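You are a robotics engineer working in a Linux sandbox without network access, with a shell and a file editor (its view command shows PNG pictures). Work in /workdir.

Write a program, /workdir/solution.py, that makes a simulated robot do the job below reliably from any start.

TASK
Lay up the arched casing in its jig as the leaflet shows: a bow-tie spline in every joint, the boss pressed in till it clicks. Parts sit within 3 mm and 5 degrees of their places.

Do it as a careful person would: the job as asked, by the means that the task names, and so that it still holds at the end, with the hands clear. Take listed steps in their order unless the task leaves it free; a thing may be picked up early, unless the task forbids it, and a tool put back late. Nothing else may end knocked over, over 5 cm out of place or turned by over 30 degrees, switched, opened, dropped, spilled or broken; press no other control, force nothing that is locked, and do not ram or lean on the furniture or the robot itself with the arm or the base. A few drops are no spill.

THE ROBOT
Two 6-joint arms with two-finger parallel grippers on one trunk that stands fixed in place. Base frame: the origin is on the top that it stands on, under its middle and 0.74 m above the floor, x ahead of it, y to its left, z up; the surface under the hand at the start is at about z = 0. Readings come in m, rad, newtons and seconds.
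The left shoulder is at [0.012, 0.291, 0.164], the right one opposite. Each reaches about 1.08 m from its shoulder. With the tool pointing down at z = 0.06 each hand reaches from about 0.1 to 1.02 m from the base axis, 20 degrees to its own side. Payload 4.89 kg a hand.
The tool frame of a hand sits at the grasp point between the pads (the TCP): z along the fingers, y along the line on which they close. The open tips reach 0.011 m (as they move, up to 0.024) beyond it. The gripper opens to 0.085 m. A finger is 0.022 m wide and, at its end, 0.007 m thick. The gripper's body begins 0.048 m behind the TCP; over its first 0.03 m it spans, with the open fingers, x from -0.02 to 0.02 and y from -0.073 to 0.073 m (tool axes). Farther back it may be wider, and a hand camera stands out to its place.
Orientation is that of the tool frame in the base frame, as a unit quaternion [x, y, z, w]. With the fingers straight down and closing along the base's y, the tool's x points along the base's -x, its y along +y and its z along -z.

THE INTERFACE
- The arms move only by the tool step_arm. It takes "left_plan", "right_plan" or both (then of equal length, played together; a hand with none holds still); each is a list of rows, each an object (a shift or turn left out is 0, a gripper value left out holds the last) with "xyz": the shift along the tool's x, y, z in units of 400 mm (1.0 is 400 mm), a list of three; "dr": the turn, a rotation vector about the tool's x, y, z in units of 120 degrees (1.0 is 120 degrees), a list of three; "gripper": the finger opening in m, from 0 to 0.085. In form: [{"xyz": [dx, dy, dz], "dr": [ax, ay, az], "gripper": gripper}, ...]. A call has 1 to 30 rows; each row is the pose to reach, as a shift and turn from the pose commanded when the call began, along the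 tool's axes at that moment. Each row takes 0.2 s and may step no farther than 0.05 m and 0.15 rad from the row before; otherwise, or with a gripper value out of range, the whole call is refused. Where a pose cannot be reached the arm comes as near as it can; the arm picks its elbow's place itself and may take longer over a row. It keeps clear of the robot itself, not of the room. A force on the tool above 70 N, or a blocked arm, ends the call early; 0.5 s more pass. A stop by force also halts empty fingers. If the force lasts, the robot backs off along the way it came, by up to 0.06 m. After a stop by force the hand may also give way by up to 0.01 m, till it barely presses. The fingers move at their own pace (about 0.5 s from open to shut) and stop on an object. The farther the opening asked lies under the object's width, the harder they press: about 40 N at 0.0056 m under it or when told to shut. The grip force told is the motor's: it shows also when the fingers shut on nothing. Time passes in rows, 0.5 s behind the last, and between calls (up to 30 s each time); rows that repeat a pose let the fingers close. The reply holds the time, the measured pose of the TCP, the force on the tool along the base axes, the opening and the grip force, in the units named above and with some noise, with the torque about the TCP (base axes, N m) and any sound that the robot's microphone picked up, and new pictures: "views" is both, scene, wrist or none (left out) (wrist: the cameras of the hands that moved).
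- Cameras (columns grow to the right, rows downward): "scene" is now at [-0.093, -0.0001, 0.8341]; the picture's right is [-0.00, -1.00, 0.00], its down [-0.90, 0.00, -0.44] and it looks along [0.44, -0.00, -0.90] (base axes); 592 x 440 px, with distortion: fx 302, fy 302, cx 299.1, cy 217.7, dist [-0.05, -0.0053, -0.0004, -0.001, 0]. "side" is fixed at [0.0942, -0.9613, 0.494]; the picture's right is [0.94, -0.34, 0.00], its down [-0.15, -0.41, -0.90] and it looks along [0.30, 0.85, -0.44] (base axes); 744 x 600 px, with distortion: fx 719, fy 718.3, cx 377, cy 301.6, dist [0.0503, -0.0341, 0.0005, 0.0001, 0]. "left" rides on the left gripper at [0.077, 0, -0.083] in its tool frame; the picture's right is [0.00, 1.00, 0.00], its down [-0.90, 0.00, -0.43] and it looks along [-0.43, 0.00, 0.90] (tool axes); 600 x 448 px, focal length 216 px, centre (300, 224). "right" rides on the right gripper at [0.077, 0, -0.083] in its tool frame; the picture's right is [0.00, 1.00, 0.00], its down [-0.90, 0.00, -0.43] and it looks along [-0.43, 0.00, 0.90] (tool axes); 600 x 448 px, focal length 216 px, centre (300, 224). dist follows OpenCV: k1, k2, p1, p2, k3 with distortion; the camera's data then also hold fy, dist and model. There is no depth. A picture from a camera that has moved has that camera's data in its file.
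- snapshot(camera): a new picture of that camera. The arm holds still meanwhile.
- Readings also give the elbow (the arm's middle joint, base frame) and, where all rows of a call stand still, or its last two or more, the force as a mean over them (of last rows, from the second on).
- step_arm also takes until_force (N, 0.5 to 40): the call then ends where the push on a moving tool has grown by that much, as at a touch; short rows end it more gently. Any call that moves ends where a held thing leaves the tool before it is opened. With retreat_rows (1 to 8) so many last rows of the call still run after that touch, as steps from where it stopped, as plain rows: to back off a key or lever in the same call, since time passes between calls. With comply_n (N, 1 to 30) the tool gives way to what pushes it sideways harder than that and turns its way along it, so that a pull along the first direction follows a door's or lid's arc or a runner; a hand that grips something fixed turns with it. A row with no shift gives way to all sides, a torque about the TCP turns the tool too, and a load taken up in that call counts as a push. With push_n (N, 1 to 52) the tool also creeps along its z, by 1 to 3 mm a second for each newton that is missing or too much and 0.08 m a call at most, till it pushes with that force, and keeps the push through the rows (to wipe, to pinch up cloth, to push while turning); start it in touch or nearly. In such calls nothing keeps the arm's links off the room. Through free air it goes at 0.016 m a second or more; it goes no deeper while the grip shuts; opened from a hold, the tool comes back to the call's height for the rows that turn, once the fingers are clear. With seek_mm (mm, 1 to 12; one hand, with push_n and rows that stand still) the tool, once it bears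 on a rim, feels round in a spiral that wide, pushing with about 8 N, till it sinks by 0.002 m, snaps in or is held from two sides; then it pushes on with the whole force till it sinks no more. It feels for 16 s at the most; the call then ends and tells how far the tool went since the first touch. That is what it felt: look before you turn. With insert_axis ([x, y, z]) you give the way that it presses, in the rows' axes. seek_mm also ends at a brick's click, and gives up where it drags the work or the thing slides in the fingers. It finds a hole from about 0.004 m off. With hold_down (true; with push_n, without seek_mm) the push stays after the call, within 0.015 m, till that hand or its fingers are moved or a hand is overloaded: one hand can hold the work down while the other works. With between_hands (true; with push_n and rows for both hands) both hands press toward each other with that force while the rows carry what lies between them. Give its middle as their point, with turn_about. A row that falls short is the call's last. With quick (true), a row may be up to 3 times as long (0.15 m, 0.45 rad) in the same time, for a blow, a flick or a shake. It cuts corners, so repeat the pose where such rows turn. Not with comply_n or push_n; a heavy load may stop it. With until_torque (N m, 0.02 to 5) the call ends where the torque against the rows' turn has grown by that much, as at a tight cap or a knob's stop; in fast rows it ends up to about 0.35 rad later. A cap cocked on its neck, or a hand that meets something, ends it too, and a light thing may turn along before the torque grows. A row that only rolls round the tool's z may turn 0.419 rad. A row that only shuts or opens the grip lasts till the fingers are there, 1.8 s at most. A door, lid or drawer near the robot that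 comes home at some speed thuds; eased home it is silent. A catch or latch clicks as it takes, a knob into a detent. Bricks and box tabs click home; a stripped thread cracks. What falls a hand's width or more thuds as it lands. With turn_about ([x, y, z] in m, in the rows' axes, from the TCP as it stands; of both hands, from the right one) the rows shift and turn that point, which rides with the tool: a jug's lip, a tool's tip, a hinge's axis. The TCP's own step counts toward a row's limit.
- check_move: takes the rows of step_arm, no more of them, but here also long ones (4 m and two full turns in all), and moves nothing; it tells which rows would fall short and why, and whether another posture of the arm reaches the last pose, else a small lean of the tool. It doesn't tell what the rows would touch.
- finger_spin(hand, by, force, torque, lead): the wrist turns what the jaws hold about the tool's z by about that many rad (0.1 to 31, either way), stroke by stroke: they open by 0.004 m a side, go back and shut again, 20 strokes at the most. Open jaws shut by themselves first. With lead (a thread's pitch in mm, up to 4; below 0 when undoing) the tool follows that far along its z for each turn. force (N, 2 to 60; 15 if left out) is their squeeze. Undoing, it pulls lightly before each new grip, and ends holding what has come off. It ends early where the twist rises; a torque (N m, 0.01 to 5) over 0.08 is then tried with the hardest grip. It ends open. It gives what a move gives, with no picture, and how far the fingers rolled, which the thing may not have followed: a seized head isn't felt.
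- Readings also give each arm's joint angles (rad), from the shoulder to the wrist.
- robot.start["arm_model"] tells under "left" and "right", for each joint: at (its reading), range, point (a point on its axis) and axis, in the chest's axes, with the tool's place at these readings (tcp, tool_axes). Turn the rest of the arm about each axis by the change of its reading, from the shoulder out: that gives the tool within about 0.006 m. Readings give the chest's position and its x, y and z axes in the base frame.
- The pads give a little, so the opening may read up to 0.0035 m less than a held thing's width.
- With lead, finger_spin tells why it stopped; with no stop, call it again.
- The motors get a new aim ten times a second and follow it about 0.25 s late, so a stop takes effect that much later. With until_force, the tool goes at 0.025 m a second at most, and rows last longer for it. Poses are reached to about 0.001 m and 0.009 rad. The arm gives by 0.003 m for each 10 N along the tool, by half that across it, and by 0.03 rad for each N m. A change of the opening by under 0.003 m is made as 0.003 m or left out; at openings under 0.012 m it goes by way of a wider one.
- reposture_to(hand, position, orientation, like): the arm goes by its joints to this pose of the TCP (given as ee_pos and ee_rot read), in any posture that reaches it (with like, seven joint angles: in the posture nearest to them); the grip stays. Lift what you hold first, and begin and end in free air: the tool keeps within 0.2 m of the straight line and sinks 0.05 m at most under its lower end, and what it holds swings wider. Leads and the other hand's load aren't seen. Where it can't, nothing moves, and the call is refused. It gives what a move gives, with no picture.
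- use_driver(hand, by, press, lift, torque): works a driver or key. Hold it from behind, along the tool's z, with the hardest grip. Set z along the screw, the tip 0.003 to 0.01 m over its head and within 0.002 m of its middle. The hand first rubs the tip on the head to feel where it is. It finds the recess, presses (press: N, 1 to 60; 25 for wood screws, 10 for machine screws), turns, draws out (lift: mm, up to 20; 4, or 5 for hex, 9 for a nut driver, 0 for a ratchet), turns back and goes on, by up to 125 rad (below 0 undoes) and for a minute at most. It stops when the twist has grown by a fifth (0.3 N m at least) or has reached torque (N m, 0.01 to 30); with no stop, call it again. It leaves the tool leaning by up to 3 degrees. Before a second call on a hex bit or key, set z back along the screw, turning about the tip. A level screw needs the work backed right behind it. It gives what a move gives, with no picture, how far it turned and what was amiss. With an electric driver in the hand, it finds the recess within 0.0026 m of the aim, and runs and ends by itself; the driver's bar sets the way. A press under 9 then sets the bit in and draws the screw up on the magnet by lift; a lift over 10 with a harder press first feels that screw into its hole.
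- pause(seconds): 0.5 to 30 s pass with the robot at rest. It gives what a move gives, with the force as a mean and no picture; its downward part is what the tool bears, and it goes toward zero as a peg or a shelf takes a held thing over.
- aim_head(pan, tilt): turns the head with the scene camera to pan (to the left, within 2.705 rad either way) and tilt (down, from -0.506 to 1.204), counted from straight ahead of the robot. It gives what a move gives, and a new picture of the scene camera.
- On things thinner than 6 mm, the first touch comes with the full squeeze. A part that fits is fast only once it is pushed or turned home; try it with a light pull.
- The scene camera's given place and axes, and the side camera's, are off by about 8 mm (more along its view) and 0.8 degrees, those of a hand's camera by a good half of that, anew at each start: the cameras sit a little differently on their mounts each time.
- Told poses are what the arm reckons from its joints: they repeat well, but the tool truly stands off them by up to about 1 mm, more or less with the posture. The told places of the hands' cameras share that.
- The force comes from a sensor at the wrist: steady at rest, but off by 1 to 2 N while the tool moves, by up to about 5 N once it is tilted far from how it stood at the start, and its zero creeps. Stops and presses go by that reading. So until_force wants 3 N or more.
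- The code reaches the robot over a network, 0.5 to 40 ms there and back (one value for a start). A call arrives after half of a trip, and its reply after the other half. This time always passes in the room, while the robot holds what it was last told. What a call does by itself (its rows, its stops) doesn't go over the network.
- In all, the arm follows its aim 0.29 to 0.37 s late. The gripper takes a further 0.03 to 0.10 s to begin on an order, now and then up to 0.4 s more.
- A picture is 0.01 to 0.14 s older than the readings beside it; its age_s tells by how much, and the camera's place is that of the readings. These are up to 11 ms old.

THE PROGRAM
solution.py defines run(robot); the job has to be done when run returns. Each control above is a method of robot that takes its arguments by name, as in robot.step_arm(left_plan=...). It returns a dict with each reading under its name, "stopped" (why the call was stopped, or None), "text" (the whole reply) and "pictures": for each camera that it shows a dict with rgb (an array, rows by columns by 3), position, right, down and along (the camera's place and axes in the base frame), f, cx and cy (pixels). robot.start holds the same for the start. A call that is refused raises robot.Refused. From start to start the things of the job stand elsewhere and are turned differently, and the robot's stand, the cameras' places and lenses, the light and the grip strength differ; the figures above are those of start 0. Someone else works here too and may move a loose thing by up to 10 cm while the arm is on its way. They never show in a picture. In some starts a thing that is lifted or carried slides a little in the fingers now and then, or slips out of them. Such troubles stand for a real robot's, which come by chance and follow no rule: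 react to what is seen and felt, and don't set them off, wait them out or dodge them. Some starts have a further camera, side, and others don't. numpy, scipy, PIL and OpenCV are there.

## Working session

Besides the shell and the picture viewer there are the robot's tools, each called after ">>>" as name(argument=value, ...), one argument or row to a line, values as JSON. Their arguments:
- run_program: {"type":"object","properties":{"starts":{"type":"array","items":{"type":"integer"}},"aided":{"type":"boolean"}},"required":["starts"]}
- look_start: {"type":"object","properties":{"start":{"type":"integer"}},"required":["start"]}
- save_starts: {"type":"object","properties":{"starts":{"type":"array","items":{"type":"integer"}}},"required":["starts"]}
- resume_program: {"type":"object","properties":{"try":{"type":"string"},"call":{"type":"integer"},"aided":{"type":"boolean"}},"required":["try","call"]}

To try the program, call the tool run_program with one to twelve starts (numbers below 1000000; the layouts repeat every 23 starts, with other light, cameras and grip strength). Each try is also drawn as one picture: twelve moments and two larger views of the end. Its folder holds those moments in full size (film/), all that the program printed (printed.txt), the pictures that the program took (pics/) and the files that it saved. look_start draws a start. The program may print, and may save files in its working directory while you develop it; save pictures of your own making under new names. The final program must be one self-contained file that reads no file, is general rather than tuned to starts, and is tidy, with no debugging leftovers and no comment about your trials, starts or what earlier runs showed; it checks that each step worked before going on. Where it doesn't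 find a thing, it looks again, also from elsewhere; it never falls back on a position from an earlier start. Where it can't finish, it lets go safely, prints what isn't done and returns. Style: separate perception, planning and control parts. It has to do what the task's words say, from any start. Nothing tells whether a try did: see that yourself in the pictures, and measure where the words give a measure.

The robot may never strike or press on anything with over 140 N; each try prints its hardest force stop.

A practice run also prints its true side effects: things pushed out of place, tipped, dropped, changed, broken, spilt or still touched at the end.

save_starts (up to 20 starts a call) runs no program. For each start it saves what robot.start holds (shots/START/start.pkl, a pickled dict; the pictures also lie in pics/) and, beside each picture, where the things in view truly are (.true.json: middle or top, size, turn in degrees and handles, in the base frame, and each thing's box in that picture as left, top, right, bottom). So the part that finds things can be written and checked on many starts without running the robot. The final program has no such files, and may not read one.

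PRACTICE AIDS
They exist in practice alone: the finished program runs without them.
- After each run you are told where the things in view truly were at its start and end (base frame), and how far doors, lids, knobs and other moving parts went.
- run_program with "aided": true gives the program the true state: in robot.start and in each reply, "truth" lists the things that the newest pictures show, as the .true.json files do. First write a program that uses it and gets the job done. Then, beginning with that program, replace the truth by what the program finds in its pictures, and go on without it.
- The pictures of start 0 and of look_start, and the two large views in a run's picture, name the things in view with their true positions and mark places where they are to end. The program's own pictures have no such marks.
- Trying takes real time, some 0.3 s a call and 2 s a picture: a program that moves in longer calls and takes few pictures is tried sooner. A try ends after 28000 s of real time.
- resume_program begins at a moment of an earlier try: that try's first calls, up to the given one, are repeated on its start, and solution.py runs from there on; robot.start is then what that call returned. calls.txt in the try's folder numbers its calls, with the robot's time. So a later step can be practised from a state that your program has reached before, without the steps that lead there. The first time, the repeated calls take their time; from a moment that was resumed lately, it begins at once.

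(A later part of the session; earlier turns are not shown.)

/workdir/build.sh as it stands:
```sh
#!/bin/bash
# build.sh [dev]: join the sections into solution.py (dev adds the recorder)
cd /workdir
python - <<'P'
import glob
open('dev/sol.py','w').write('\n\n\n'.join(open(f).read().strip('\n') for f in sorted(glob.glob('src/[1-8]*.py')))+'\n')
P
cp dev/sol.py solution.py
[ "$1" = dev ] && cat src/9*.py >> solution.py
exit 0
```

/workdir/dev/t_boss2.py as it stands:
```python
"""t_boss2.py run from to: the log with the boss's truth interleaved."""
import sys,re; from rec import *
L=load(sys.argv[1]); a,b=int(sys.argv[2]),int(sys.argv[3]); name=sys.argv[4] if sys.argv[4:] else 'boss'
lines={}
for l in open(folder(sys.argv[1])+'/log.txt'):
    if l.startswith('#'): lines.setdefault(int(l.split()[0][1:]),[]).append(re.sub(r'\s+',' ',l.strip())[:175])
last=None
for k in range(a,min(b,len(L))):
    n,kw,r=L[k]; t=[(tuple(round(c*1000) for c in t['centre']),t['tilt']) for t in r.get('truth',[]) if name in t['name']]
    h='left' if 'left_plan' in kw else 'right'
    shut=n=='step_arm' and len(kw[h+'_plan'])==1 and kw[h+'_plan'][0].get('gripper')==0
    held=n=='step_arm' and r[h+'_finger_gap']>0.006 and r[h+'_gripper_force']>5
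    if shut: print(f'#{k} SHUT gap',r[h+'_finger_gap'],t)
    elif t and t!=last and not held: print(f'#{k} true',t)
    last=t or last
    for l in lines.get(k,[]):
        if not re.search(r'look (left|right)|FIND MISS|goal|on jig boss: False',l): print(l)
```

>>> run_program(
  starts=[6,7,8,9,12,13,14,15,16,17,18,19],
  aided=true,
)

```text
start 6: the program ran to its end; ended at 1028 s after 530 calls; force stops 0; side effects: none; picture: runs/025_start6/film.png
truly, at the start (base frame, m): tapered keystone middle [0.411, -0.235, 0.015], turned -65.0 degrees; reeded impost block middle [0.409, -0.339, 0.011], turned -80.0 degrees; reeded impost block middle [0.604, -0.297, 0.011], turned 97.0 degrees; curved casing segment middle [0.102, 0.247, 0.011], turned -5.0 degrees; curved casing segment middle [0.211, 0.376, 0.011], turned 63.0 degrees; curved casing segment middle [0.473, 0.347, 0.011], turned 1.0 degrees; curved casing segment middle [0.349, 0.447, 0.011], turned 164.0 degrees; bow-tie spline middle [0.105, 0.009, 0.012], turned 162.0 degrees; bow-tie spline middle [0.184, -0.318, 0.012], turned -95.0 degrees; bow-tie spline middle [0.157, -0.152, 0.012], turned 144.0 degrees; bow-tie spline middle [0.374, -0.474, 0.012], turned -168.0 degrees; bow-tie spline middle [0.27, -0.159, 0.012], turned -1.0 degrees; bow-tie spline middle [0.325, -0.429, 0.012], turned 12.0 degrees; round walnut boss middle [0.536, -0.29, 0.01], turned 153.0 degrees; leaflet middle [0.621, 0.015, 0.133], turned -93.0 degrees
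truly, at the end (base frame, m): tapered keystone middle [0.422, 0.071, 0.033], turned -90.0 degrees; reeded impost block middle [0.232, 0.224, 0.029], turned -90.0 degrees; reeded impost block middle [0.233, -0.084, 0.029], turned -90.0 degrees; curved casing segment middle [0.388, -0.003, 0.029], turned -119.0 degrees; curved casing segment middle [0.387, 0.144, 0.029], turned -61.0 degrees; curved casing segment middle [0.309, -0.071, 0.029], turned -159.0 degrees; curved casing segment middle [0.308, 0.211, 0.029], turned -20.0 degrees; bow-tie spline middle [0.408, 0.095, 0.042], turned -171.0 degrees; bow-tie spline middle [0.356, 0.188, 0.042], turned -131.0 degrees; bow-tie spline middle [0.257, -0.084, 0.042], turned -90.0 degrees; bow-tie spline middle [0.408, 0.047, 0.042], turned 171.0 degrees; bow-tie spline middle [0.256, 0.225, 0.042], turned 90.0 degrees; bow-tie spline middle [0.357, -0.046, 0.042], turned -49.0 degrees; round walnut boss middle [0.445, 0.071, 0.05], turned -45.0 degrees
The casing is laid up, and the boss is home.
530 calls 902 s real 124 s cpu #103 slip; #115 slip; SAB; #397 slip; SAB; #412 slip; SAB; #439 slip

start 7: the program ran to its end; ended at 751 s after 417 calls; force stops 0; side effects: none; picture: runs/025_start7/film.png
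truly, at the start (base frame, m): tapered keystone middle [0.548, -0.241, 0.015], turned -94.0 degrees; reeded impost block middle [0.209, -0.204, 0.011], turned 96.0 degrees; reeded impost block middle [0.254, -0.367, 0.011], turned 88.0 degrees; curved casing segment middle [0.094, 0.238, 0.011], turned 4.0 degrees; curved casing segment middle [0.269, 0.375, 0.011], turned -2.0 degrees; curved casing segment middle [0.531, 0.381, 0.011], turned 168.0 degrees; curved casing segment middle [0.453, 0.509, 0.011], turned -31.0 degrees; bow-tie spline middle [0.106, 0.065, 0.012], turned 133.0 degrees; bow-tie spline middle [0.392, -0.485, 0.012], turned 163.0 degrees; bow-tie spline middle [0.034, -0.282, 0.012], turned 117.0 degrees; bow-tie spline middle [0.088, -0.081, 0.012], turned -35.0 degrees; bow-tie spline middle [0.275, -0.262, 0.012], turned 53.0 degrees; bow-tie spline middle [0.457, -0.293, 0.012], turned -86.0 degrees; round walnut boss middle [0.283, -0.46, 0.01], turned -165.0 degrees; leaflet middle [0.612, 0.094, 0.133], turned -88.0 degrees
truly, at the end (base frame, m): tapered keystone middle [0.422, 0.071, 0.033], turned -90.0 degrees; reeded impost block middle [0.231, -0.084, 0.029], turned -90.0 degrees; reeded impost block middle [0.232, 0.224, 0.029], turned -90.0 degrees; curved casing segment middle [0.387, 0.144, 0.029], turned -60.0 degrees; curved casing segment middle [0.308, 0.211, 0.029], turned -20.0 degrees; curved casing segment middle [0.307, -0.071, 0.029], turned -160.0 degrees; curved casing segment middle [0.387, -0.004, 0.029], turned -119.0 degrees; bow-tie spline middle [0.356, 0.187, 0.042], turned 49.0 degrees; bow-tie spline middle [0.256, 0.224, 0.042], turned 90.0 degrees; bow-tie spline middle [0.408, 0.094, 0.042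], turned 9.0 degrees; bow-tie spline middle [0.255, -0.084, 0.042], turned 89.0 degrees; bow-tie spline middle [0.355, -0.048, 0.042], turned -49.0 degrees; bow-tie spline middle [0.408, 0.046, 0.042], turned 170.0 degrees; round walnut boss middle [0.445, 0.071, 0.05], turned 91.0 degrees
The casing is laid up, and the boss is home.
417 calls 704 s real 71 s cpu #98 slip; #199 the part cannot be made out in the fingers

start 8: the program ran to its end; ended at 773 s after 430 calls; force stops 0; side effects: none; picture: runs/025_start8/film.png
truly, at the start (base frame, m): tapered keystone middle [0.365, -0.347, 0.015], turned -1.0 degrees; reeded impost block middle [0.272, -0.331, 0.011], turned -179.0 degrees; reeded impost block middle [0.473, -0.356, 0.011], turned -97.0 degrees; curved casing segment middle [0.1, 0.293, 0.011], turned 164.0 degrees; curved casing segment middle [0.422, 0.336, 0.011], turned -100.0 degrees; curved casing segment middle [0.533, 0.313, 0.011], turned 97.0 degrees; curved casing segment middle [0.415, 0.49, 0.011], turned -1.0 degrees; bow-tie spline middle [0.201, -0.417, 0.012], turned -129.0 degrees; bow-tie spline middle [0.457, -0.203, 0.012], turned 98.0 degrees; bow-tie spline middle [0.525, -0.285, 0.012], turned 115.0 degrees; bow-tie spline middle [0.129, -0.072, 0.012], turned -92.0 degrees; bow-tie spline middle [0.35, -0.491, 0.012], turned 137.0 degrees; bow-tie spline middle [0.117, -0.213, 0.012], turned 53.0 degrees; round walnut boss middle [0.414, -0.428, 0.01], turned 106.0 degrees; leaflet middle [0.604, 0.005, 0.133], turned -88.0 degrees
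truly, at the end (base frame, m): tapered keystone middle [0.422, 0.02, 0.033], turned -90.0 degrees; reeded impost block middle [0.232, 0.174, 0.029], turned -90.0 degrees; reeded impost block middle [0.232, -0.134, 0.029], turned -90.0 degrees; curved casing segment middle [0.387, 0.094, 0.029], turned -61.0 degrees; curved casing segment middle [0.308, -0.121, 0.029], turned -160.0 degrees; curved casing segment middle [0.308, 0.161, 0.029], turned -20.0 degrees; curved casing segment middle [0.387, -0.054, 0.029], turned -119.0 degrees; bow-tie spline middle [0.408, 0.044, 0.042], turned -170.0 degrees; bow-tie spline middle [0.356, 0.138, 0.042], turned 49.0 degrees; bow-tie spline middle [0.356, -0.097, 0.042], turned -50.0 degrees; bow-tie spline middle [0.256, -0.134, 0.042], turned 90.0 degrees; bow-tie spline middle [0.408, -0.005, 0.042], turned -9.0 degrees; bow-tie spline middle [0.256, 0.174, 0.042], turned 90.0 degrees; round walnut boss middle [0.445, 0.02, 0.05], turned 111.0 degrees
The casing is laid up, and the boss is home.
430 calls 709 s real 57 s cpu #184 the part has shifted too far in the fingers

start 9: the program ran to its end; ended at 655 s after 383 calls; force stops 0; side effects: none; picture: runs/025_start9/film.png
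truly, at the start (base frame, m): tapered keystone middle [0.479, -0.235, 0.015], turned 75.0 degrees; reeded impost block middle [0.003, -0.26, 0.011], turned 164.0 degrees; reeded impost block middle [0.465, -0.372, 0.011], turned 69.0 degrees; curved casing segment middle [0.191, 0.374, 0.011], turned 70.0 degrees; curved casing segment middle [0.259, 0.5, 0.011], turned 173.0 degrees; curved casing segment middle [0.374, 0.333, 0.011], turned -1.0 degrees; curved casing segment middle [0.422, 0.526, 0.011], turned -99.0 degrees; bow-tie spline middle [0.151, 0.033, 0.012], turned 161.0 degrees; bow-tie spline middle [0.182, -0.208, 0.012], turned 148.0 degrees; bow-tie spline middle [0.09, -0.062, 0.012], turned -169.0 degrees; bow-tie spline middle [0.245, -0.292, 0.012], turned -118.0 degrees; bow-tie spline middle [0.104, -0.266, 0.012], turned 128.0 degrees; bow-tie spline middle [0.273, -0.22, 0.012], turned 51.0 degrees; round walnut boss middle [0.345, -0.261, 0.01], turned 95.0 degrees; leaflet middle [0.606, 0.059, 0.133], turned -89.0 degrees
truly, at the end (base frame, m): tapered keystone middle [0.422, 0.071, 0.033], turned -90.0 degrees; reeded impost block middle [0.232, 0.224, 0.029], turned -90.0 degrees; reeded impost block middle [0.232, -0.084, 0.029], turned -90.0 degrees; curved casing segment middle [0.387, 0.144, 0.029], turned -61.0 degrees; curved casing segment middle [0.308, 0.211, 0.029], turned -20.0 degrees; curved casing segment middle [0.308, -0.071, 0.029], turned -159.0 degrees; curved casing segment middle [0.387, -0.003, 0.029], turned -119.0 degrees; bow-tie spline middle [0.257, -0.084, 0.042], turned -90.0 degrees; bow-tie spline middle [0.408, 0.046, 0.042], turned -8.0 degrees; bow-tie spline middle [0.408, 0.094, 0.042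], turned 10.0 degrees; bow-tie spline middle [0.256, 0.224, 0.042], turned -90.0 degrees; bow-tie spline middle [0.356, 0.188, 0.042], turned 50.0 degrees; bow-tie spline middle [0.356, -0.047, 0.042], turned -49.0 degrees; round walnut boss middle [0.445, 0.071, 0.05], turned -41.0 degrees
The casing is laid up, and the boss is home.
383 calls 664 s real 67 s cpu #230 a part is not where it was; SAB; #334 slip

start 12: the program ran to its end; ended at 674 s after 367 calls; force stops 0; side effects: none; picture: runs/025_start12/film.png
truly, at the start (base frame, m): tapered keystone middle [0.157, -0.262, 0.015], turned 131.0 degrees; reeded impost block middle [0.306, -0.563, 0.011], turned -65.0 degrees; reeded impost block middle [0.53, -0.393, 0.011], turned -84.0 degrees; curved casing segment middle [0.04, 0.169, 0.011], turned -172.0 degrees; curved casing segment middle [0.203, 0.33, 0.011], turned 76.0 degrees; curved casing segment middle [0.405, 0.266, 0.011], turned -31.0 degrees; curved casing segment middle [0.545, 0.37, 0.011], turned 102.0 degrees; bow-tie spline middle [0.273, -0.33, 0.012], turned 13.0 degrees; bow-tie spline middle [0.43, -0.314, 0.012], turned 135.0 degrees; bow-tie spline middle [0.623, -0.36, 0.012], turned -32.0 degrees; bow-tie spline middle [0.324, -0.405, 0.012], turned 57.0 degrees; bow-tie spline middle [0.259, -0.44, 0.012], turned 173.0 degrees; bow-tie spline middle [0.539, -0.257, 0.012], turned 122.0 degrees; round walnut boss middle [0.354, -0.312, 0.01], turned -62.0 degrees; leaflet middle [0.603, 0.005, 0.133], turned -89.0 degrees
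truly, at the end (base frame, m): tapered keystone middle [0.422, -0.03, 0.033], turned -90.0 degrees; reeded impost block middle [0.232, -0.184, 0.029], turned -90.0 degrees; reeded impost block middle [0.232, 0.124, 0.029], turned -90.0 degrees; curved casing segment middle [0.308, -0.171, 0.029], turned -160.0 degrees; curved casing segment middle [0.387, 0.044, 0.029], turned -60.0 degrees; curved casing segment middle [0.387, -0.103, 0.029], turned -119.0 degrees; curved casing segment middle [0.308, 0.111, 0.029], turned -20.0 degrees; bow-tie spline middle [0.356, 0.088, 0.042], turned 50.0 degrees; bow-tie spline middle [0.257, -0.184, 0.042], turned -90.0 degrees; bow-tie spline middle [0.408, -0.054, 0.042], turned 171.0 degrees; bow-tie spline middle [0.356, -0.147, 0.042], turned -49.0 degrees; bow-tie spline middle [0.408, -0.005, 0.042], turned 9.0 degrees; bow-tie spline middle [0.256, 0.124, 0.042], turned 90.0 degrees; round walnut boss middle [0.445, -0.03, 0.05], turned -138.0 degrees
The casing is laid up, and the boss is home.
367 calls 610 s real 55 s cpu #110 the fingers met something

start 13: the program ran to its end; ended at 960 s after 533 calls; force stops 0; side effects: none; picture: runs/025_start13/film.png
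truly, at the start (base frame, m): tapered keystone middle [0.348, -0.363, 0.015], turned 145.0 degrees; reeded impost block middle [0.235, -0.442, 0.011], turned 2.0 degrees; reeded impost block middle [0.617, -0.39, 0.011], turned -16.0 degrees; curved casing segment middle [0.276, 0.254, 0.011], turned 32.0 degrees; curved casing segment middle [0.205, 0.371, 0.011], turned -171.0 degrees; curved casing segment middle [0.443, 0.204, 0.011], turned -10.0 degrees; curved casing segment middle [0.452, 0.328, 0.011], turned -9.0 degrees; bow-tie spline middle [0.114, -0.165, 0.012], turned -100.0 degrees; bow-tie spline middle [0.26, -0.506, 0.012], turned -12.0 degrees; bow-tie spline middle [0.177, -0.354, 0.012], turned 76.0 degrees; bow-tie spline middle [0.434, -0.414, 0.012], turned -165.0 degrees; bow-tie spline middle [0.35, -0.576, 0.012], turned 126.0 degrees; bow-tie spline middle [0.233, -0.358, 0.012], turned 85.0 degrees; round walnut boss middle [0.137, -0.564, 0.01], turned 175.0 degrees; glued panel middle [0.4, -0.93, 0.07], turned 0.0 degrees; leaflet middle [0.622, -0.066, 0.133], turned -90.0 degrees
truly, at the end (base frame, m): tapered keystone middle [0.422, -0.08, 0.033], turned -90.0 degrees; reeded impost block middle [0.231, 0.074, 0.029], turned -90.0 degrees; reeded impost block middle [0.232, -0.234, 0.029], turned -90.0 degrees; curved casing segment middle [0.308, -0.22, 0.029], turned -160.0 degrees; curved casing segment middle [0.387, -0.006, 0.029], turned -61.0 degrees; curved casing segment middle [0.387, -0.154, 0.029], turned -119.0 degrees; curved casing segment middle [0.307, 0.062, 0.029], turned -20.0 degrees; bow-tie spline middle [0.256, -0.234, 0.042], turned 90.0 degrees; bow-tie spline middle [0.256, 0.074, 0.042],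 turned -90.0 degrees; bow-tie spline middle [0.408, -0.055, 0.042], turned -171.0 degrees; bow-tie spline middle [0.356, -0.197, 0.042], turned 130.0 degrees; bow-tie spline middle [0.408, -0.104, 0.042], turned -9.0 degrees; bow-tie spline middle [0.355, 0.038, 0.042], turned -130.0 degrees; round walnut boss middle [0.445, -0.08, 0.05], turned 157.0 degrees
The casing is laid up, and the boss is home.
533 calls 844 s real 82 s cpu SAB; #352 slip; #374 a part is not where it was; #378 a part is not where it was; SAB; #401 slip; #406 a part is not where it was; SAB; #474 slip; #479 a part is not where it was; #483 a part is not where it was

start 14: the program ran to its end; ended at 858 s after 470 calls; force stops 0; side effects: none; picture: runs/025_start14/film.png
truly, at the start (base frame, m): tapered keystone middle [0.103, -0.068, 0.015], turned 68.0 degrees; reeded impost block middle [0.206, -0.351, 0.011], turned 79.0 degrees; reeded impost block middle [0.612, -0.386, 0.011], turned 45.0 degrees; curved casing segment middle [0.518, 0.475, 0.011], turned 149.0 degrees; curved casing segment middle [0.217, 0.42, 0.011], turned -180.0 degrees; curved casing segment middle [0.422, 0.358, 0.011], turned -8.0 degrees; curved casing segment middle [0.243, 0.58, 0.011], turned 18.0 degrees; bow-tie spline middle [0.105, -0.195, 0.012], turned 93.0 degrees; bow-tie spline middle [0.255, -0.15, 0.012], turned -90.0 degrees; bow-tie spline middle [0.458, -0.204, 0.012], turned 143.0 degrees; bow-tie spline middle [0.519, -0.158, 0.012], turned 23.0 degrees; bow-tie spline middle [0.284, -0.321, 0.012], turned 102.0 degrees; bow-tie spline middle [0.417, -0.28, 0.012], turned 54.0 degrees; round walnut boss middle [0.372, -0.399, 0.01], turned 136.0 degrees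; leaflet middle [0.619, 0.104, 0.133], turned -93.0 degrees
truly, at the end (base frame, m): tapered keystone middle [0.422, 0.07, 0.033], turned -90.0 degrees; reeded impost block middle [0.232, 0.224, 0.029], turned -90.0 degrees; reeded impost block middle [0.231, -0.084, 0.029], turned -90.0 degrees; curved casing segment middle [0.307, 0.211, 0.029], turned -20.0 degrees; curved casing segment middle [0.387, -0.004, 0.029], turned -119.0 degrees; curved casing segment middle [0.308, -0.071, 0.029], turned -160.0 degrees; curved casing segment middle [0.386, 0.144, 0.029], turned -61.0 degrees; bow-tie spline middle [0.356, -0.047, 0.042], turned -50.0 degrees; bow-tie spline middle [0.408, 0.094, 0.042], turned -170.0 degrees; bow-tie spline middle [0.408, 0.046, 0.042], turned -9.0 degrees; bow-tie spline middle [0.255, -0.084, 0.042], turned -90.0 degrees; bow-tie spline middle [0.355, 0.188, 0.042], turned 49.0 degrees; bow-tie spline middle [0.255, 0.225, 0.042], turned 91.0 degrees; round walnut boss middle [0.445, 0.07, 0.05], turned 46.0 degrees
The casing is laid up, and the boss is home.
470 calls 847 s real 107 s cpu SAB; #358 slip; #366 there is no room for the fingers; SAB; #391 slip; SAB; #431 slip

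start 15: the program ran to its end; ended at 1008 s after 542 calls; force stops 0; side effects: none; picture: runs/025_start15/film.png
truly, at the start (base frame, m): tapered keystone middle [0.136, -0.252, 0.015], turned -85.0 degrees; reeded impost block middle [0.539, -0.35, 0.011], turned -70.0 degrees; reeded impost block middle [0.296, -0.266, 0.011], turned -102.0 degrees; curved casing segment middle [0.238, 0.335, 0.011], turned 18.0 degrees; curved casing segment middle [0.35, 0.514, 0.011], turned -146.0 degrees; curved casing segment middle [0.401, 0.297, 0.011], turned -4.0 degrees; curved casing segment middle [0.581, 0.39, 0.011], turned 115.0 degrees; bow-tie spline middle [0.229, -0.498, 0.012], turned -81.0 degrees; bow-tie spline middle [0.371, -0.528, 0.012], turned 93.0 degrees; bow-tie spline middle [0.385, -0.328, 0.012], turned -37.0 degrees; bow-tie spline middle [0.417, -0.209, 0.012], turned -127.0 degrees; bow-tie spline middle [0.31, -0.423, 0.012], turned -21.0 degrees; bow-tie spline middle [0.468, -0.325, 0.012], turned -139.0 degrees; round walnut boss middle [0.428, -0.501, 0.01], turned 88.0 degrees; leaflet middle [0.628, 0.021, 0.133], turned -92.0 degrees
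truly, at the end (base frame, m): tapered keystone middle [0.422, 0.021, 0.033], turned -90.0 degrees; reeded impost block middle [0.232, 0.174, 0.029], turned -90.0 degrees; reeded impost block middle [0.233, -0.134, 0.029], turned -90.0 degrees; curved casing segment middle [0.387, 0.094, 0.029], turned -61.0 degrees; curved casing segment middle [0.308, 0.161, 0.029], turned -20.0 degrees; curved casing segment middle [0.309, -0.121, 0.029], turned -159.0 degrees; curved casing segment middle [0.388, -0.053, 0.029], turned -119.0 degrees; bow-tie spline middle [0.408, 0.045, 0.042], turned 9.0 degrees; bow-tie spline middle [0.409, -0.004, 0.042], turned -9.0 degrees; bow-tie spline middle [0.257, -0.134, 0.042], turned 90.0 degrees; bow-tie spline middle [0.356, 0.138, 0.042], turned -130.0 degrees; bow-tie spline middle [0.256, 0.174, 0.042], turned -90.0 degrees; bow-tie spline middle [0.357, -0.097, 0.042], turned 131.0 degrees; round walnut boss middle [0.445, 0.021, 0.05], turned -111.0 degrees
The casing is laid up, and the boss is home.
542 calls 901 s real 127 s cpu #62 a part is not where it was; SAB; #349 slip; #417 no boss was found; #448 a part is not where it was; SAB; #473 slip; #479 a part is not where it was; #482 a part is not where it was; SAB; #505 slip

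start 16: the program ran to its end; ended at 936 s after 511 calls; force stops 0; side effects: none; picture: runs/025_start16/film.png
truly, at the start (base frame, m): tapered keystone middle [0.343, -0.471, 0.015], turned 104.0 degrees; reeded impost block middle [0.383, -0.238, 0.011], turned 54.0 degrees; reeded impost block middle [0.621, -0.238, 0.011], turned 70.0 degrees; curved casing segment middle [0.206, 0.374, 0.011], turned 1.0 degrees; curved casing segment middle [0.235, 0.544, 0.011], turned 138.0 degrees; curved casing segment middle [0.482, 0.371, 0.011], turned -130.0 degrees; curved casing segment middle [0.455, 0.524, 0.011], turned -114.0 degrees; bow-tie spline middle [0.248, -0.238, 0.012], turned 37.0 degrees; bow-tie spline middle [0.116, -0.298, 0.012], turned 153.0 degrees; bow-tie spline middle [0.478, -0.301, 0.012], turned 82.0 degrees; bow-tie spline middle [0.125, 0.006, 0.012], turned -154.0 degrees; bow-tie spline middle [0.279, -0.348, 0.012], turned 180.0 degrees; bow-tie spline middle [0.45, -0.42, 0.012], turned 105.0 degrees; round walnut boss middle [0.364, -0.321, 0.01], turned -54.0 degrees; leaflet middle [0.606, 0.057, 0.133], turned -94.0 degrees
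truly, at the end (base frame, m): tapered keystone middle [0.422, 0.07, 0.033], turned -90.0 degrees; reeded impost block middle [0.232, -0.084, 0.029], turned -90.0 degrees; reeded impost block middle [0.232, 0.224, 0.029], turned -90.0 degrees; curved casing segment middle [0.308, -0.071, 0.029], turned -160.0 degrees; curved casing segment middle [0.387, 0.143, 0.029], turned -61.0 degrees; curved casing segment middle [0.387, -0.004, 0.029], turned -119.0 degrees; curved casing segment middle [0.308, 0.211, 0.029], turned -20.0 degrees; bow-tie spline middle [0.256, -0.084, 0.042], turned -90.0 degrees; bow-tie spline middle [0.408, 0.093, 0.042], turned -171.0 degrees; bow-tie spline middle [0.408, 0.045, 0.042], turned -9.0 degrees; bow-tie spline middle [0.256, 0.224, 0.042], turned -90.0 degrees; bow-tie spline middle [0.356, -0.048, 0.042], turned 131.0 degrees; bow-tie spline middle [0.357, 0.187, 0.042], turned 50.0 degrees; round walnut boss middle [0.445, 0.07, 0.05], turned -3.0 degrees
The casing is laid up, and the boss is home.
511 calls 872 s real 107 s cpu SAB; #335 slip; #368 a part is not where it was; #388 a part is not where it was; #406 a part is not where it was; SAB; #416 slip; #422 a part is not where it was; SAB; #461 slip

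start 17: the program ran to its end; ended at 843 s after 445 calls; force stops 0; side effects: none; picture: runs/025_start17/film.png
truly, at the start (base frame, m): tapered keystone middle [0.351, -0.272, 0.015], turned 112.0 degrees; reeded impost block middle [0.351, -0.419, 0.011], turned 55.0 degrees; reeded impost block middle [0.553, -0.307, 0.011], turned -143.0 degrees; curved casing segment middle [0.113, 0.286, 0.011], turned -141.0 degrees; curved casing segment middle [0.216, 0.467, 0.011], turned 144.0 degrees; curved casing segment middle [0.322, 0.316, 0.011], turned 177.0 degrees; curved casing segment middle [0.398, 0.461, 0.011], turned 143.0 degrees; bow-tie spline middle [0.354, -0.353, 0.012], turned 81.0 degrees; bow-tie spline middle [0.475, -0.487, 0.012], turned 120.0 degrees; bow-tie spline middle [0.106, -0.253, 0.012], turned -180.0 degrees; bow-tie spline middle [0.206, -0.414, 0.012], turned 160.0 degrees; bow-tie spline middle [0.12, -0.146, 0.012], turned -124.0 degrees; bow-tie spline middle [0.447, -0.351, 0.012], turned 32.0 degrees; round walnut boss middle [0.057, -0.28, 0.01], turned -159.0 degrees; leaflet middle [0.625, 0.005, 0.133], turned -87.0 degrees
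truly, at the end (base frame, m): tapered keystone middle [0.422, 0.019, 0.033], turned -90.0 degrees; reeded impost block middle [0.232, 0.174, 0.029], turned -90.0 degrees; reeded impost block middle [0.231, -0.134, 0.029], turned -90.0 degrees; curved casing segment middle [0.387, 0.094, 0.029], turned -60.0 degrees; curved casing segment middle [0.307, 0.161, 0.029], turned -20.0 degrees; curved casing segment middle [0.308, -0.121, 0.029], turned -160.0 degrees; curved casing segment middle [0.387, -0.054, 0.029], turned -119.0 degrees; bow-tie spline middle [0.357, -0.097, 0.042], turned -49.0 degrees; bow-tie spline middle [0.255, 0.174, 0.042], turned 91.0 degrees; bow-tie spline middle [0.356, 0.138, 0.042], turned -130.0 degrees; bow-tie spline middle [0.408, 0.044, 0.042], turned -171.0 degrees; bow-tie spline middle [0.255, -0.134, 0.042], turned 90.0 degrees; bow-tie spline middle [0.408, -0.005, 0.042], turned -9.0 degrees; round walnut boss middle [0.445, 0.019, 0.05], turned 82.0 degrees
The casing is laid up, and the boss is home.
445 calls 781 s real 75 s cpu #144 the hand cannot get there; SAB; #353 slip; SAB; #409 slip

start 18: the program ran to its end; ended at 763 s after 451 calls; force stops 0; side effects: none; picture: runs/025_start18/film.png
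truly, at the start (base frame, m): tapered keystone middle [0.547, -0.431, 0.015], turned 137.0 degrees; reeded impost block middle [0.391, -0.643, 0.011], turned 174.0 degrees; reeded impost block middle [0.485, -0.597, 0.011], turned 4.0 degrees; curved casing segment middle [0.258, 0.189, 0.011], turned -58.0 degrees; curved casing segment middle [0.118, 0.177, 0.011], turned 43.0 degrees; curved casing segment middle [0.398, 0.158, 0.011], turned 0.0 degrees; curved casing segment middle [0.384, 0.349, 0.011], turned -61.0 degrees; bow-tie spline middle [0.142, -0.151, 0.012], turned -120.0 degrees; bow-tie spline middle [0.234, -0.476, 0.012], turned -131.0 degrees; bow-tie spline middle [0.285, -0.413, 0.012], turned 145.0 degrees; bow-tie spline middle [0.082, -0.229, 0.012], turned 136.0 degrees; bow-tie spline middle [0.391, -0.389, 0.012], turned 140.0 degrees; bow-tie spline middle [0.334, -0.503, 0.012], turned 152.0 degrees; round walnut boss middle [0.044, -0.567, 0.01], turned -7.0 degrees; leaflet middle [0.626, -0.023, 0.133], turned -88.0 degrees; glued panel middle [0.4, -0.98, 0.07], turned 0.0 degrees
truly, at the end (base frame, m): tapered keystone middle [0.422, -0.13, 0.033], turned -90.0 degrees; reeded impost block middle [0.232, 0.024, 0.029], turned -90.0 degrees; reeded impost block middle [0.232, -0.284, 0.029], turned -90.0 degrees; curved casing segment middle [0.308, -0.271, 0.029], turned -160.0 degrees; curved casing segment middle [0.308, 0.011, 0.029], turned -20.0 degrees; curved casing segment middle [0.387, -0.204, 0.029], turned -119.0 degrees; curved casing segment middle [0.387, -0.057, 0.029], turned -61.0 degrees; bow-tie spline middle [0.256, -0.284, 0.042], turned 91.0 degrees; bow-tie spline middle [0.408, -0.106, 0.042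], turned 9.0 degrees; bow-tie spline middle [0.256, 0.025, 0.042], turned 90.0 degrees; bow-tie spline middle [0.356, -0.013, 0.042], turned 50.0 degrees; bow-tie spline middle [0.356, -0.247, 0.042], turned -49.0 degrees; bow-tie spline middle [0.408, -0.154, 0.042], turned -10.0 degrees; round walnut boss middle [0.445, -0.13, 0.05], turned 80.0 degrees
The casing is laid up, and the boss is home.
451 calls 720 s real 80 s cpu #164 the fingers did not shut on the part; SAB; #349 slip; #362 a part is not where it was; SAB; #385 slip; #397 a part is not where it was; #414 a part is not where it was; #417 a part is not where it was

start 19: the program ran to its end; ended at 668 s after 405 calls; force stops 0; side effects: none; picture: runs/025_start19/film.png
truly, at the start (base frame, m): tapered keystone middle [0.358, -0.349, 0.015], turned -20.0 degrees; reeded impost block middle [0.163, -0.549, 0.011], turned 113.0 degrees; reeded impost block middle [0.555, -0.425, 0.011], turned 1.0 degrees; curved casing segment middle [0.149, 0.064, 0.011], turned 102.0 degrees; curved casing segment middle [0.286, 0.355, 0.011], turned 68.0 degrees; curved casing segment middle [0.556, 0.308, 0.011], turned -122.0 degrees; curved casing segment middle [0.419, 0.438, 0.011], turned -80.0 degrees; bow-tie spline middle [0.204, -0.431, 0.012], turned 13.0 degrees; bow-tie spline middle [0.197, -0.281, 0.012], turned 13.0 degrees; bow-tie spline middle [0.464, -0.426, 0.012], turned 148.0 degrees; bow-tie spline middle [0.338, -0.544, 0.012], turned -79.0 degrees; bow-tie spline middle [0.172, -0.152, 0.012], turned -152.0 degrees; bow-tie spline middle [0.309, -0.454, 0.012], turned -2.0 degrees; round walnut boss middle [-0.003, -0.316, 0.01], turned -175.0 degrees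; leaflet middle [0.61, -0.067, 0.133], turned -90.0 degrees; glued panel middle [0.4, -0.88, 0.07], turned 0.0 degrees
truly, at the end (base frame, m): tapered keystone middle [0.422, -0.029, 0.033], turned -90.0 degrees; reeded impost block middle [0.232, 0.124, 0.029], turned -90.0 degrees; reeded impost block middle [0.232, -0.184, 0.029], turned -90.0 degrees; curved casing segment middle [0.387, 0.044, 0.029], turned -61.0 degrees; curved casing segment middle [0.308, -0.171, 0.029], turned -160.0 degrees; curved casing segment middle [0.308, 0.111, 0.029], turned -20.0 degrees; curved casing segment middle [0.387, -0.103, 0.029], turned -119.0 degrees; bow-tie spline middle [0.355, -0.147, 0.042], turned 131.0 degrees; bow-tie spline middle [0.256, -0.184, 0.042], turned -90.0 degrees; bow-tie spline middle [0.408, -0.054, 0.042], turned -10.0 degrees; bow-tie spline middle [0.256, 0.124, 0.042], turned -90.0 degrees; bow-tie spline middle [0.408, -0.005, 0.042], turned -171.0 degrees; bow-tie spline middle [0.356, 0.087, 0.042], turned 50.0 degrees; round walnut boss middle [0.445, -0.03, 0.05], turned 133.0 degrees
The casing is laid up, and the boss is home.
405 calls 684 s real 56 s cpu #85 slip; #96 slip; #171 the part does not sit in its slot; #191 there is no room for the fingers; #348 there is no room for the fingers
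```

```bash
cd /workdir; cp -r src dev/src_v17; cd dev; python t_boss2.py 25:18 349 425 | cut -c1-150 | grep -v "set down\|TOUCH"; echo; python t_boss2.py 25:16 335 425 | cut -c1-150 | grep -v "set down\|TOUCH"; echo;  python t_boss2.py 25:15 349 485 | cut -c1-150 | grep -v "set down\|TOUCH"
```

```text
#349 true [((271, -614, 11), 46)]
#349 SETBACK a part slipped out of the fingers
#359 SEAT boss (270.8,-615.7,-0.0 yaw15.0 tilt0.0) right w0.027 cost 0.0 lean 0 -> (444.1,-129.4,43.0 yaw-89.9 tilt0.0)
#362 SETBACK a part is not where it was
#362 SHIFT boss (273.9,-606.5,4.7 yaw5.7 tilt46.0) right w0.027 cost 3.0 lean 25 -> (297.9,-648.7,0.0 yaw5.7 tilt0.0)
#368 SHUT gap 0.028 [((271, -614, 11), 46)]
#374 true [((297, -649, 10), 0)]
#376 SEAT boss (297.2,-648.8,-0.0 yaw23.1 tilt0.0) right w0.027 cost 0.0 lean 0 -> (444.1,-129.4,43.0 yaw-89.9 tilt0.0)
#382 SHUT gap 0.028 [((297, -649, 10), 3)]
#384 true [((395, -526, 10), 180)]
#384 SABOTAGE
#385 SETBACK a part slipped out of the fingers
#394 SEAT boss (391.1,-531.2,-0.0 yaw15.0 tilt0.0) right w0.027 cost 0.0 lean 0 -> (444.1,-129.4,43.0 yaw-89.9 tilt0.0)
#397 SETBACK a part is not where it was
#397 SHIFT boss (394.8,-526.1,19.7 yaw-63.9 tilt180.0) right w0.027 cost 33.3 lean 20 -> (416.4,-494.5,18.3 yaw-63.9 tilt104.0)
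#403 SHUT gap 0.0276 [((395, -525, 10), 179)]
#409 true [((426, -485, 10), 2)]
#410 true [((426, -485, 10), 0)]
#411 SHIFT boss (416.2,-481.5,4.7 yaw75.6 tilt46.0) right w0.027 cost 3.0 lean 20 -> (447.9,-508.7,0.0 yaw75.6 tilt0.0)
#414 SETBACK a part is not where it was
#414 SHIFT boss (428.3,-493.6,4.7 yaw91.4 tilt46.0) right w0.027 cost 2.9 lean 25 -> (437.9,-458.7,0.0 yaw91.4 tilt0.0)
#417 SETBACK a part is not where it was
#417 SEAT boss (426.2,-484.1,0.0 yaw95.7 tilt0.0) right w0.027 cost 0.0 lean 0 -> (444.1,-129.4,43.0 yaw-89.9 tilt0.0)
#423 SHUT gap 0.028 [((426, -485, 10), 0)]

#335 true [((451, -223, 10), 180)]
#335 SETBACK a part slipped out of the fingers
#365 SEAT boss (447.1,-215.6,-0.0 yaw0.0 tilt0.0) right w0.027 cost 0.0 lean 0 -> (444.9,70.3,43.0 yaw-90.0 tilt0.0)
#368 SETBACK a part is not where it was
#368 SHIFT boss (451.9,-224.1,19.7 yaw90.0 tilt180.0) right w0.027 cost 38.0 lean 20 -> (414.5,-237.3,18.3 yaw150.0 tilt104.0)
#375 SHUT gap 0.0275 [((451, -223, 10), 180)]
#382 true [((416, -232, 14), 90)]
#383 true [((415, -232, 14), 90)]
#384 SHIFT boss (407.1,-232.1,4.7 yaw115.9 tilt46.0) right w0.027 cost 3.0 lean 20 -> (389.3,-209.0,0.0 yaw115.9 tilt0.0)
#388 SETBACK a part is not where it was
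#388 SHIFT boss (410.2,-241.4,13.9 yaw152.6 tilt90.0) right w0.027 cost 10.7 lean 34 -> (439.3,-209.0,0.0 yaw-177.4 tilt0.0)
#395 SHUT gap 0.0269 [((415, -232, 14), 90)]
#401 true [((440, -208, 10), 0)]
#403 SHIFT boss (443.1,-198.9,4.7 yaw-23.0 tilt46.0) right w0.027 cost 3.0 lean 20 -> (409.3,-209.0,0.0 yaw-23.0 tilt0.0)
#406 SETBACK a part is not where it was
#406 SEAT boss (439.9,-207.6,-0.0 yaw-23.8 tilt0.0) right w0.027 cost 0.0 lean 0 -> (444.9,70.3,43.0 yaw-90.0 tilt0.0)
#412 SHUT gap 0.0279 [((439, -208, 10), 3)]
#414 true [((413, -175, 10), 180)]
#414 SABOTAGE
#416 SETBACK a part slipped out of the fingers
#418 SEAT boss (415.5,-168.3,-0.0 yaw-0.2 tilt0.0) right w0.027 cost 0.0 lean 0 -> (444.9,70.3,43.0 yaw-90.0 tilt0.0)
#422 SETBACK a part is not where it was
#422 SHIFT boss (412.9,-175.8,19.7 yaw19.4 tilt180.0) right w0.027 cost 33.7 lean 20 -> (399.9,-207.2,18.3 yaw79.4 tilt104.0)

#349 true [((457, -28, 38), 90)]
#349 SETBACK a part slipped out of the fingers
#417 SETBACK no boss was found
#444 on jig boss: (455.2,-17.3,37.4 yaw14.2 tilt89.7)
#444 SHIFT boss (455.2,-17.3,37.4 yaw14.2 tilt89.7) right w0.027 cost 7.4 lean 38 -> (506.8,-253.9,0.0 yaw44.2 tilt0.0)
#448 SETBACK a part is not where it was
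#448 SHIFT boss (455.2,-17.3,37.4 yaw14.2 tilt89.7) right w0.027 cost 8.8 lean 30 -> (396.8,-263.9,0.0 yaw-105.8 tilt0.0)
#454 SHUT gap 0.0279 [((456, -27, 38), 90)]
#461 true [((397, -263, 10), 0)]
#463 SEAT boss (397.6,-262.9,0.0 yaw-106.1 tilt0.0) right w0.027 cost 0.0 lean 0 -> (445.1,19.7,43.0 yaw-89.9 tilt0.0)
#470 SHUT gap 0.0279 [((397, -264, 11), 2)]
#472 true [((505, -100, 11), 46)]
#472 SABOTAGE
#473 SETBACK a part slipped out of the fingers
#476 SEAT boss (508.2,-98.1,-0.0 yaw0.4 tilt0.0) right w0.027 cost 0.0 lean 0 -> (445.1,19.7,43.0 yaw-59.9 tilt0.0)
#479 SETBACK a part is not where it was
#479 DRAG boss (512.5,-89.4,4.7 yaw-8.3 tilt46.0) right w0 cost 20.6 lean 0 -> (510.5,-217.9,4.7 yaw-8.3 tilt46.0)
#482 SETBACK a part is not where it was
#482 SHIFT boss (500.0,-104.7,4.7 yaw-3.5 tilt46.0) right w0.027 cost 4.3 lean 28 -> (506.8,-253.9,0.0 yaw-3.5 tilt0.0)
```

```bash
cd /workdir; cat sab.sh; ./sab.sh 0.22; grep -n "^_BOSSDROPS\|^_SABOTAGE\|^_COCK" solution.py
```

```text
#!/bin/bash
cd /workdir; ./build.sh dev; sed -i "s/^_SABOTAGE = 0$/_SABOTAGE = $1/" solution.py; grep -n "^_SABOTAGE" solution.py; date
2210:_SABOTAGE = 0.22
2210:_SABOTAGE = 0.22
2211:_BOSSDROPS = 0
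2279:_COCK = 0
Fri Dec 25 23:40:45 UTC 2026
```

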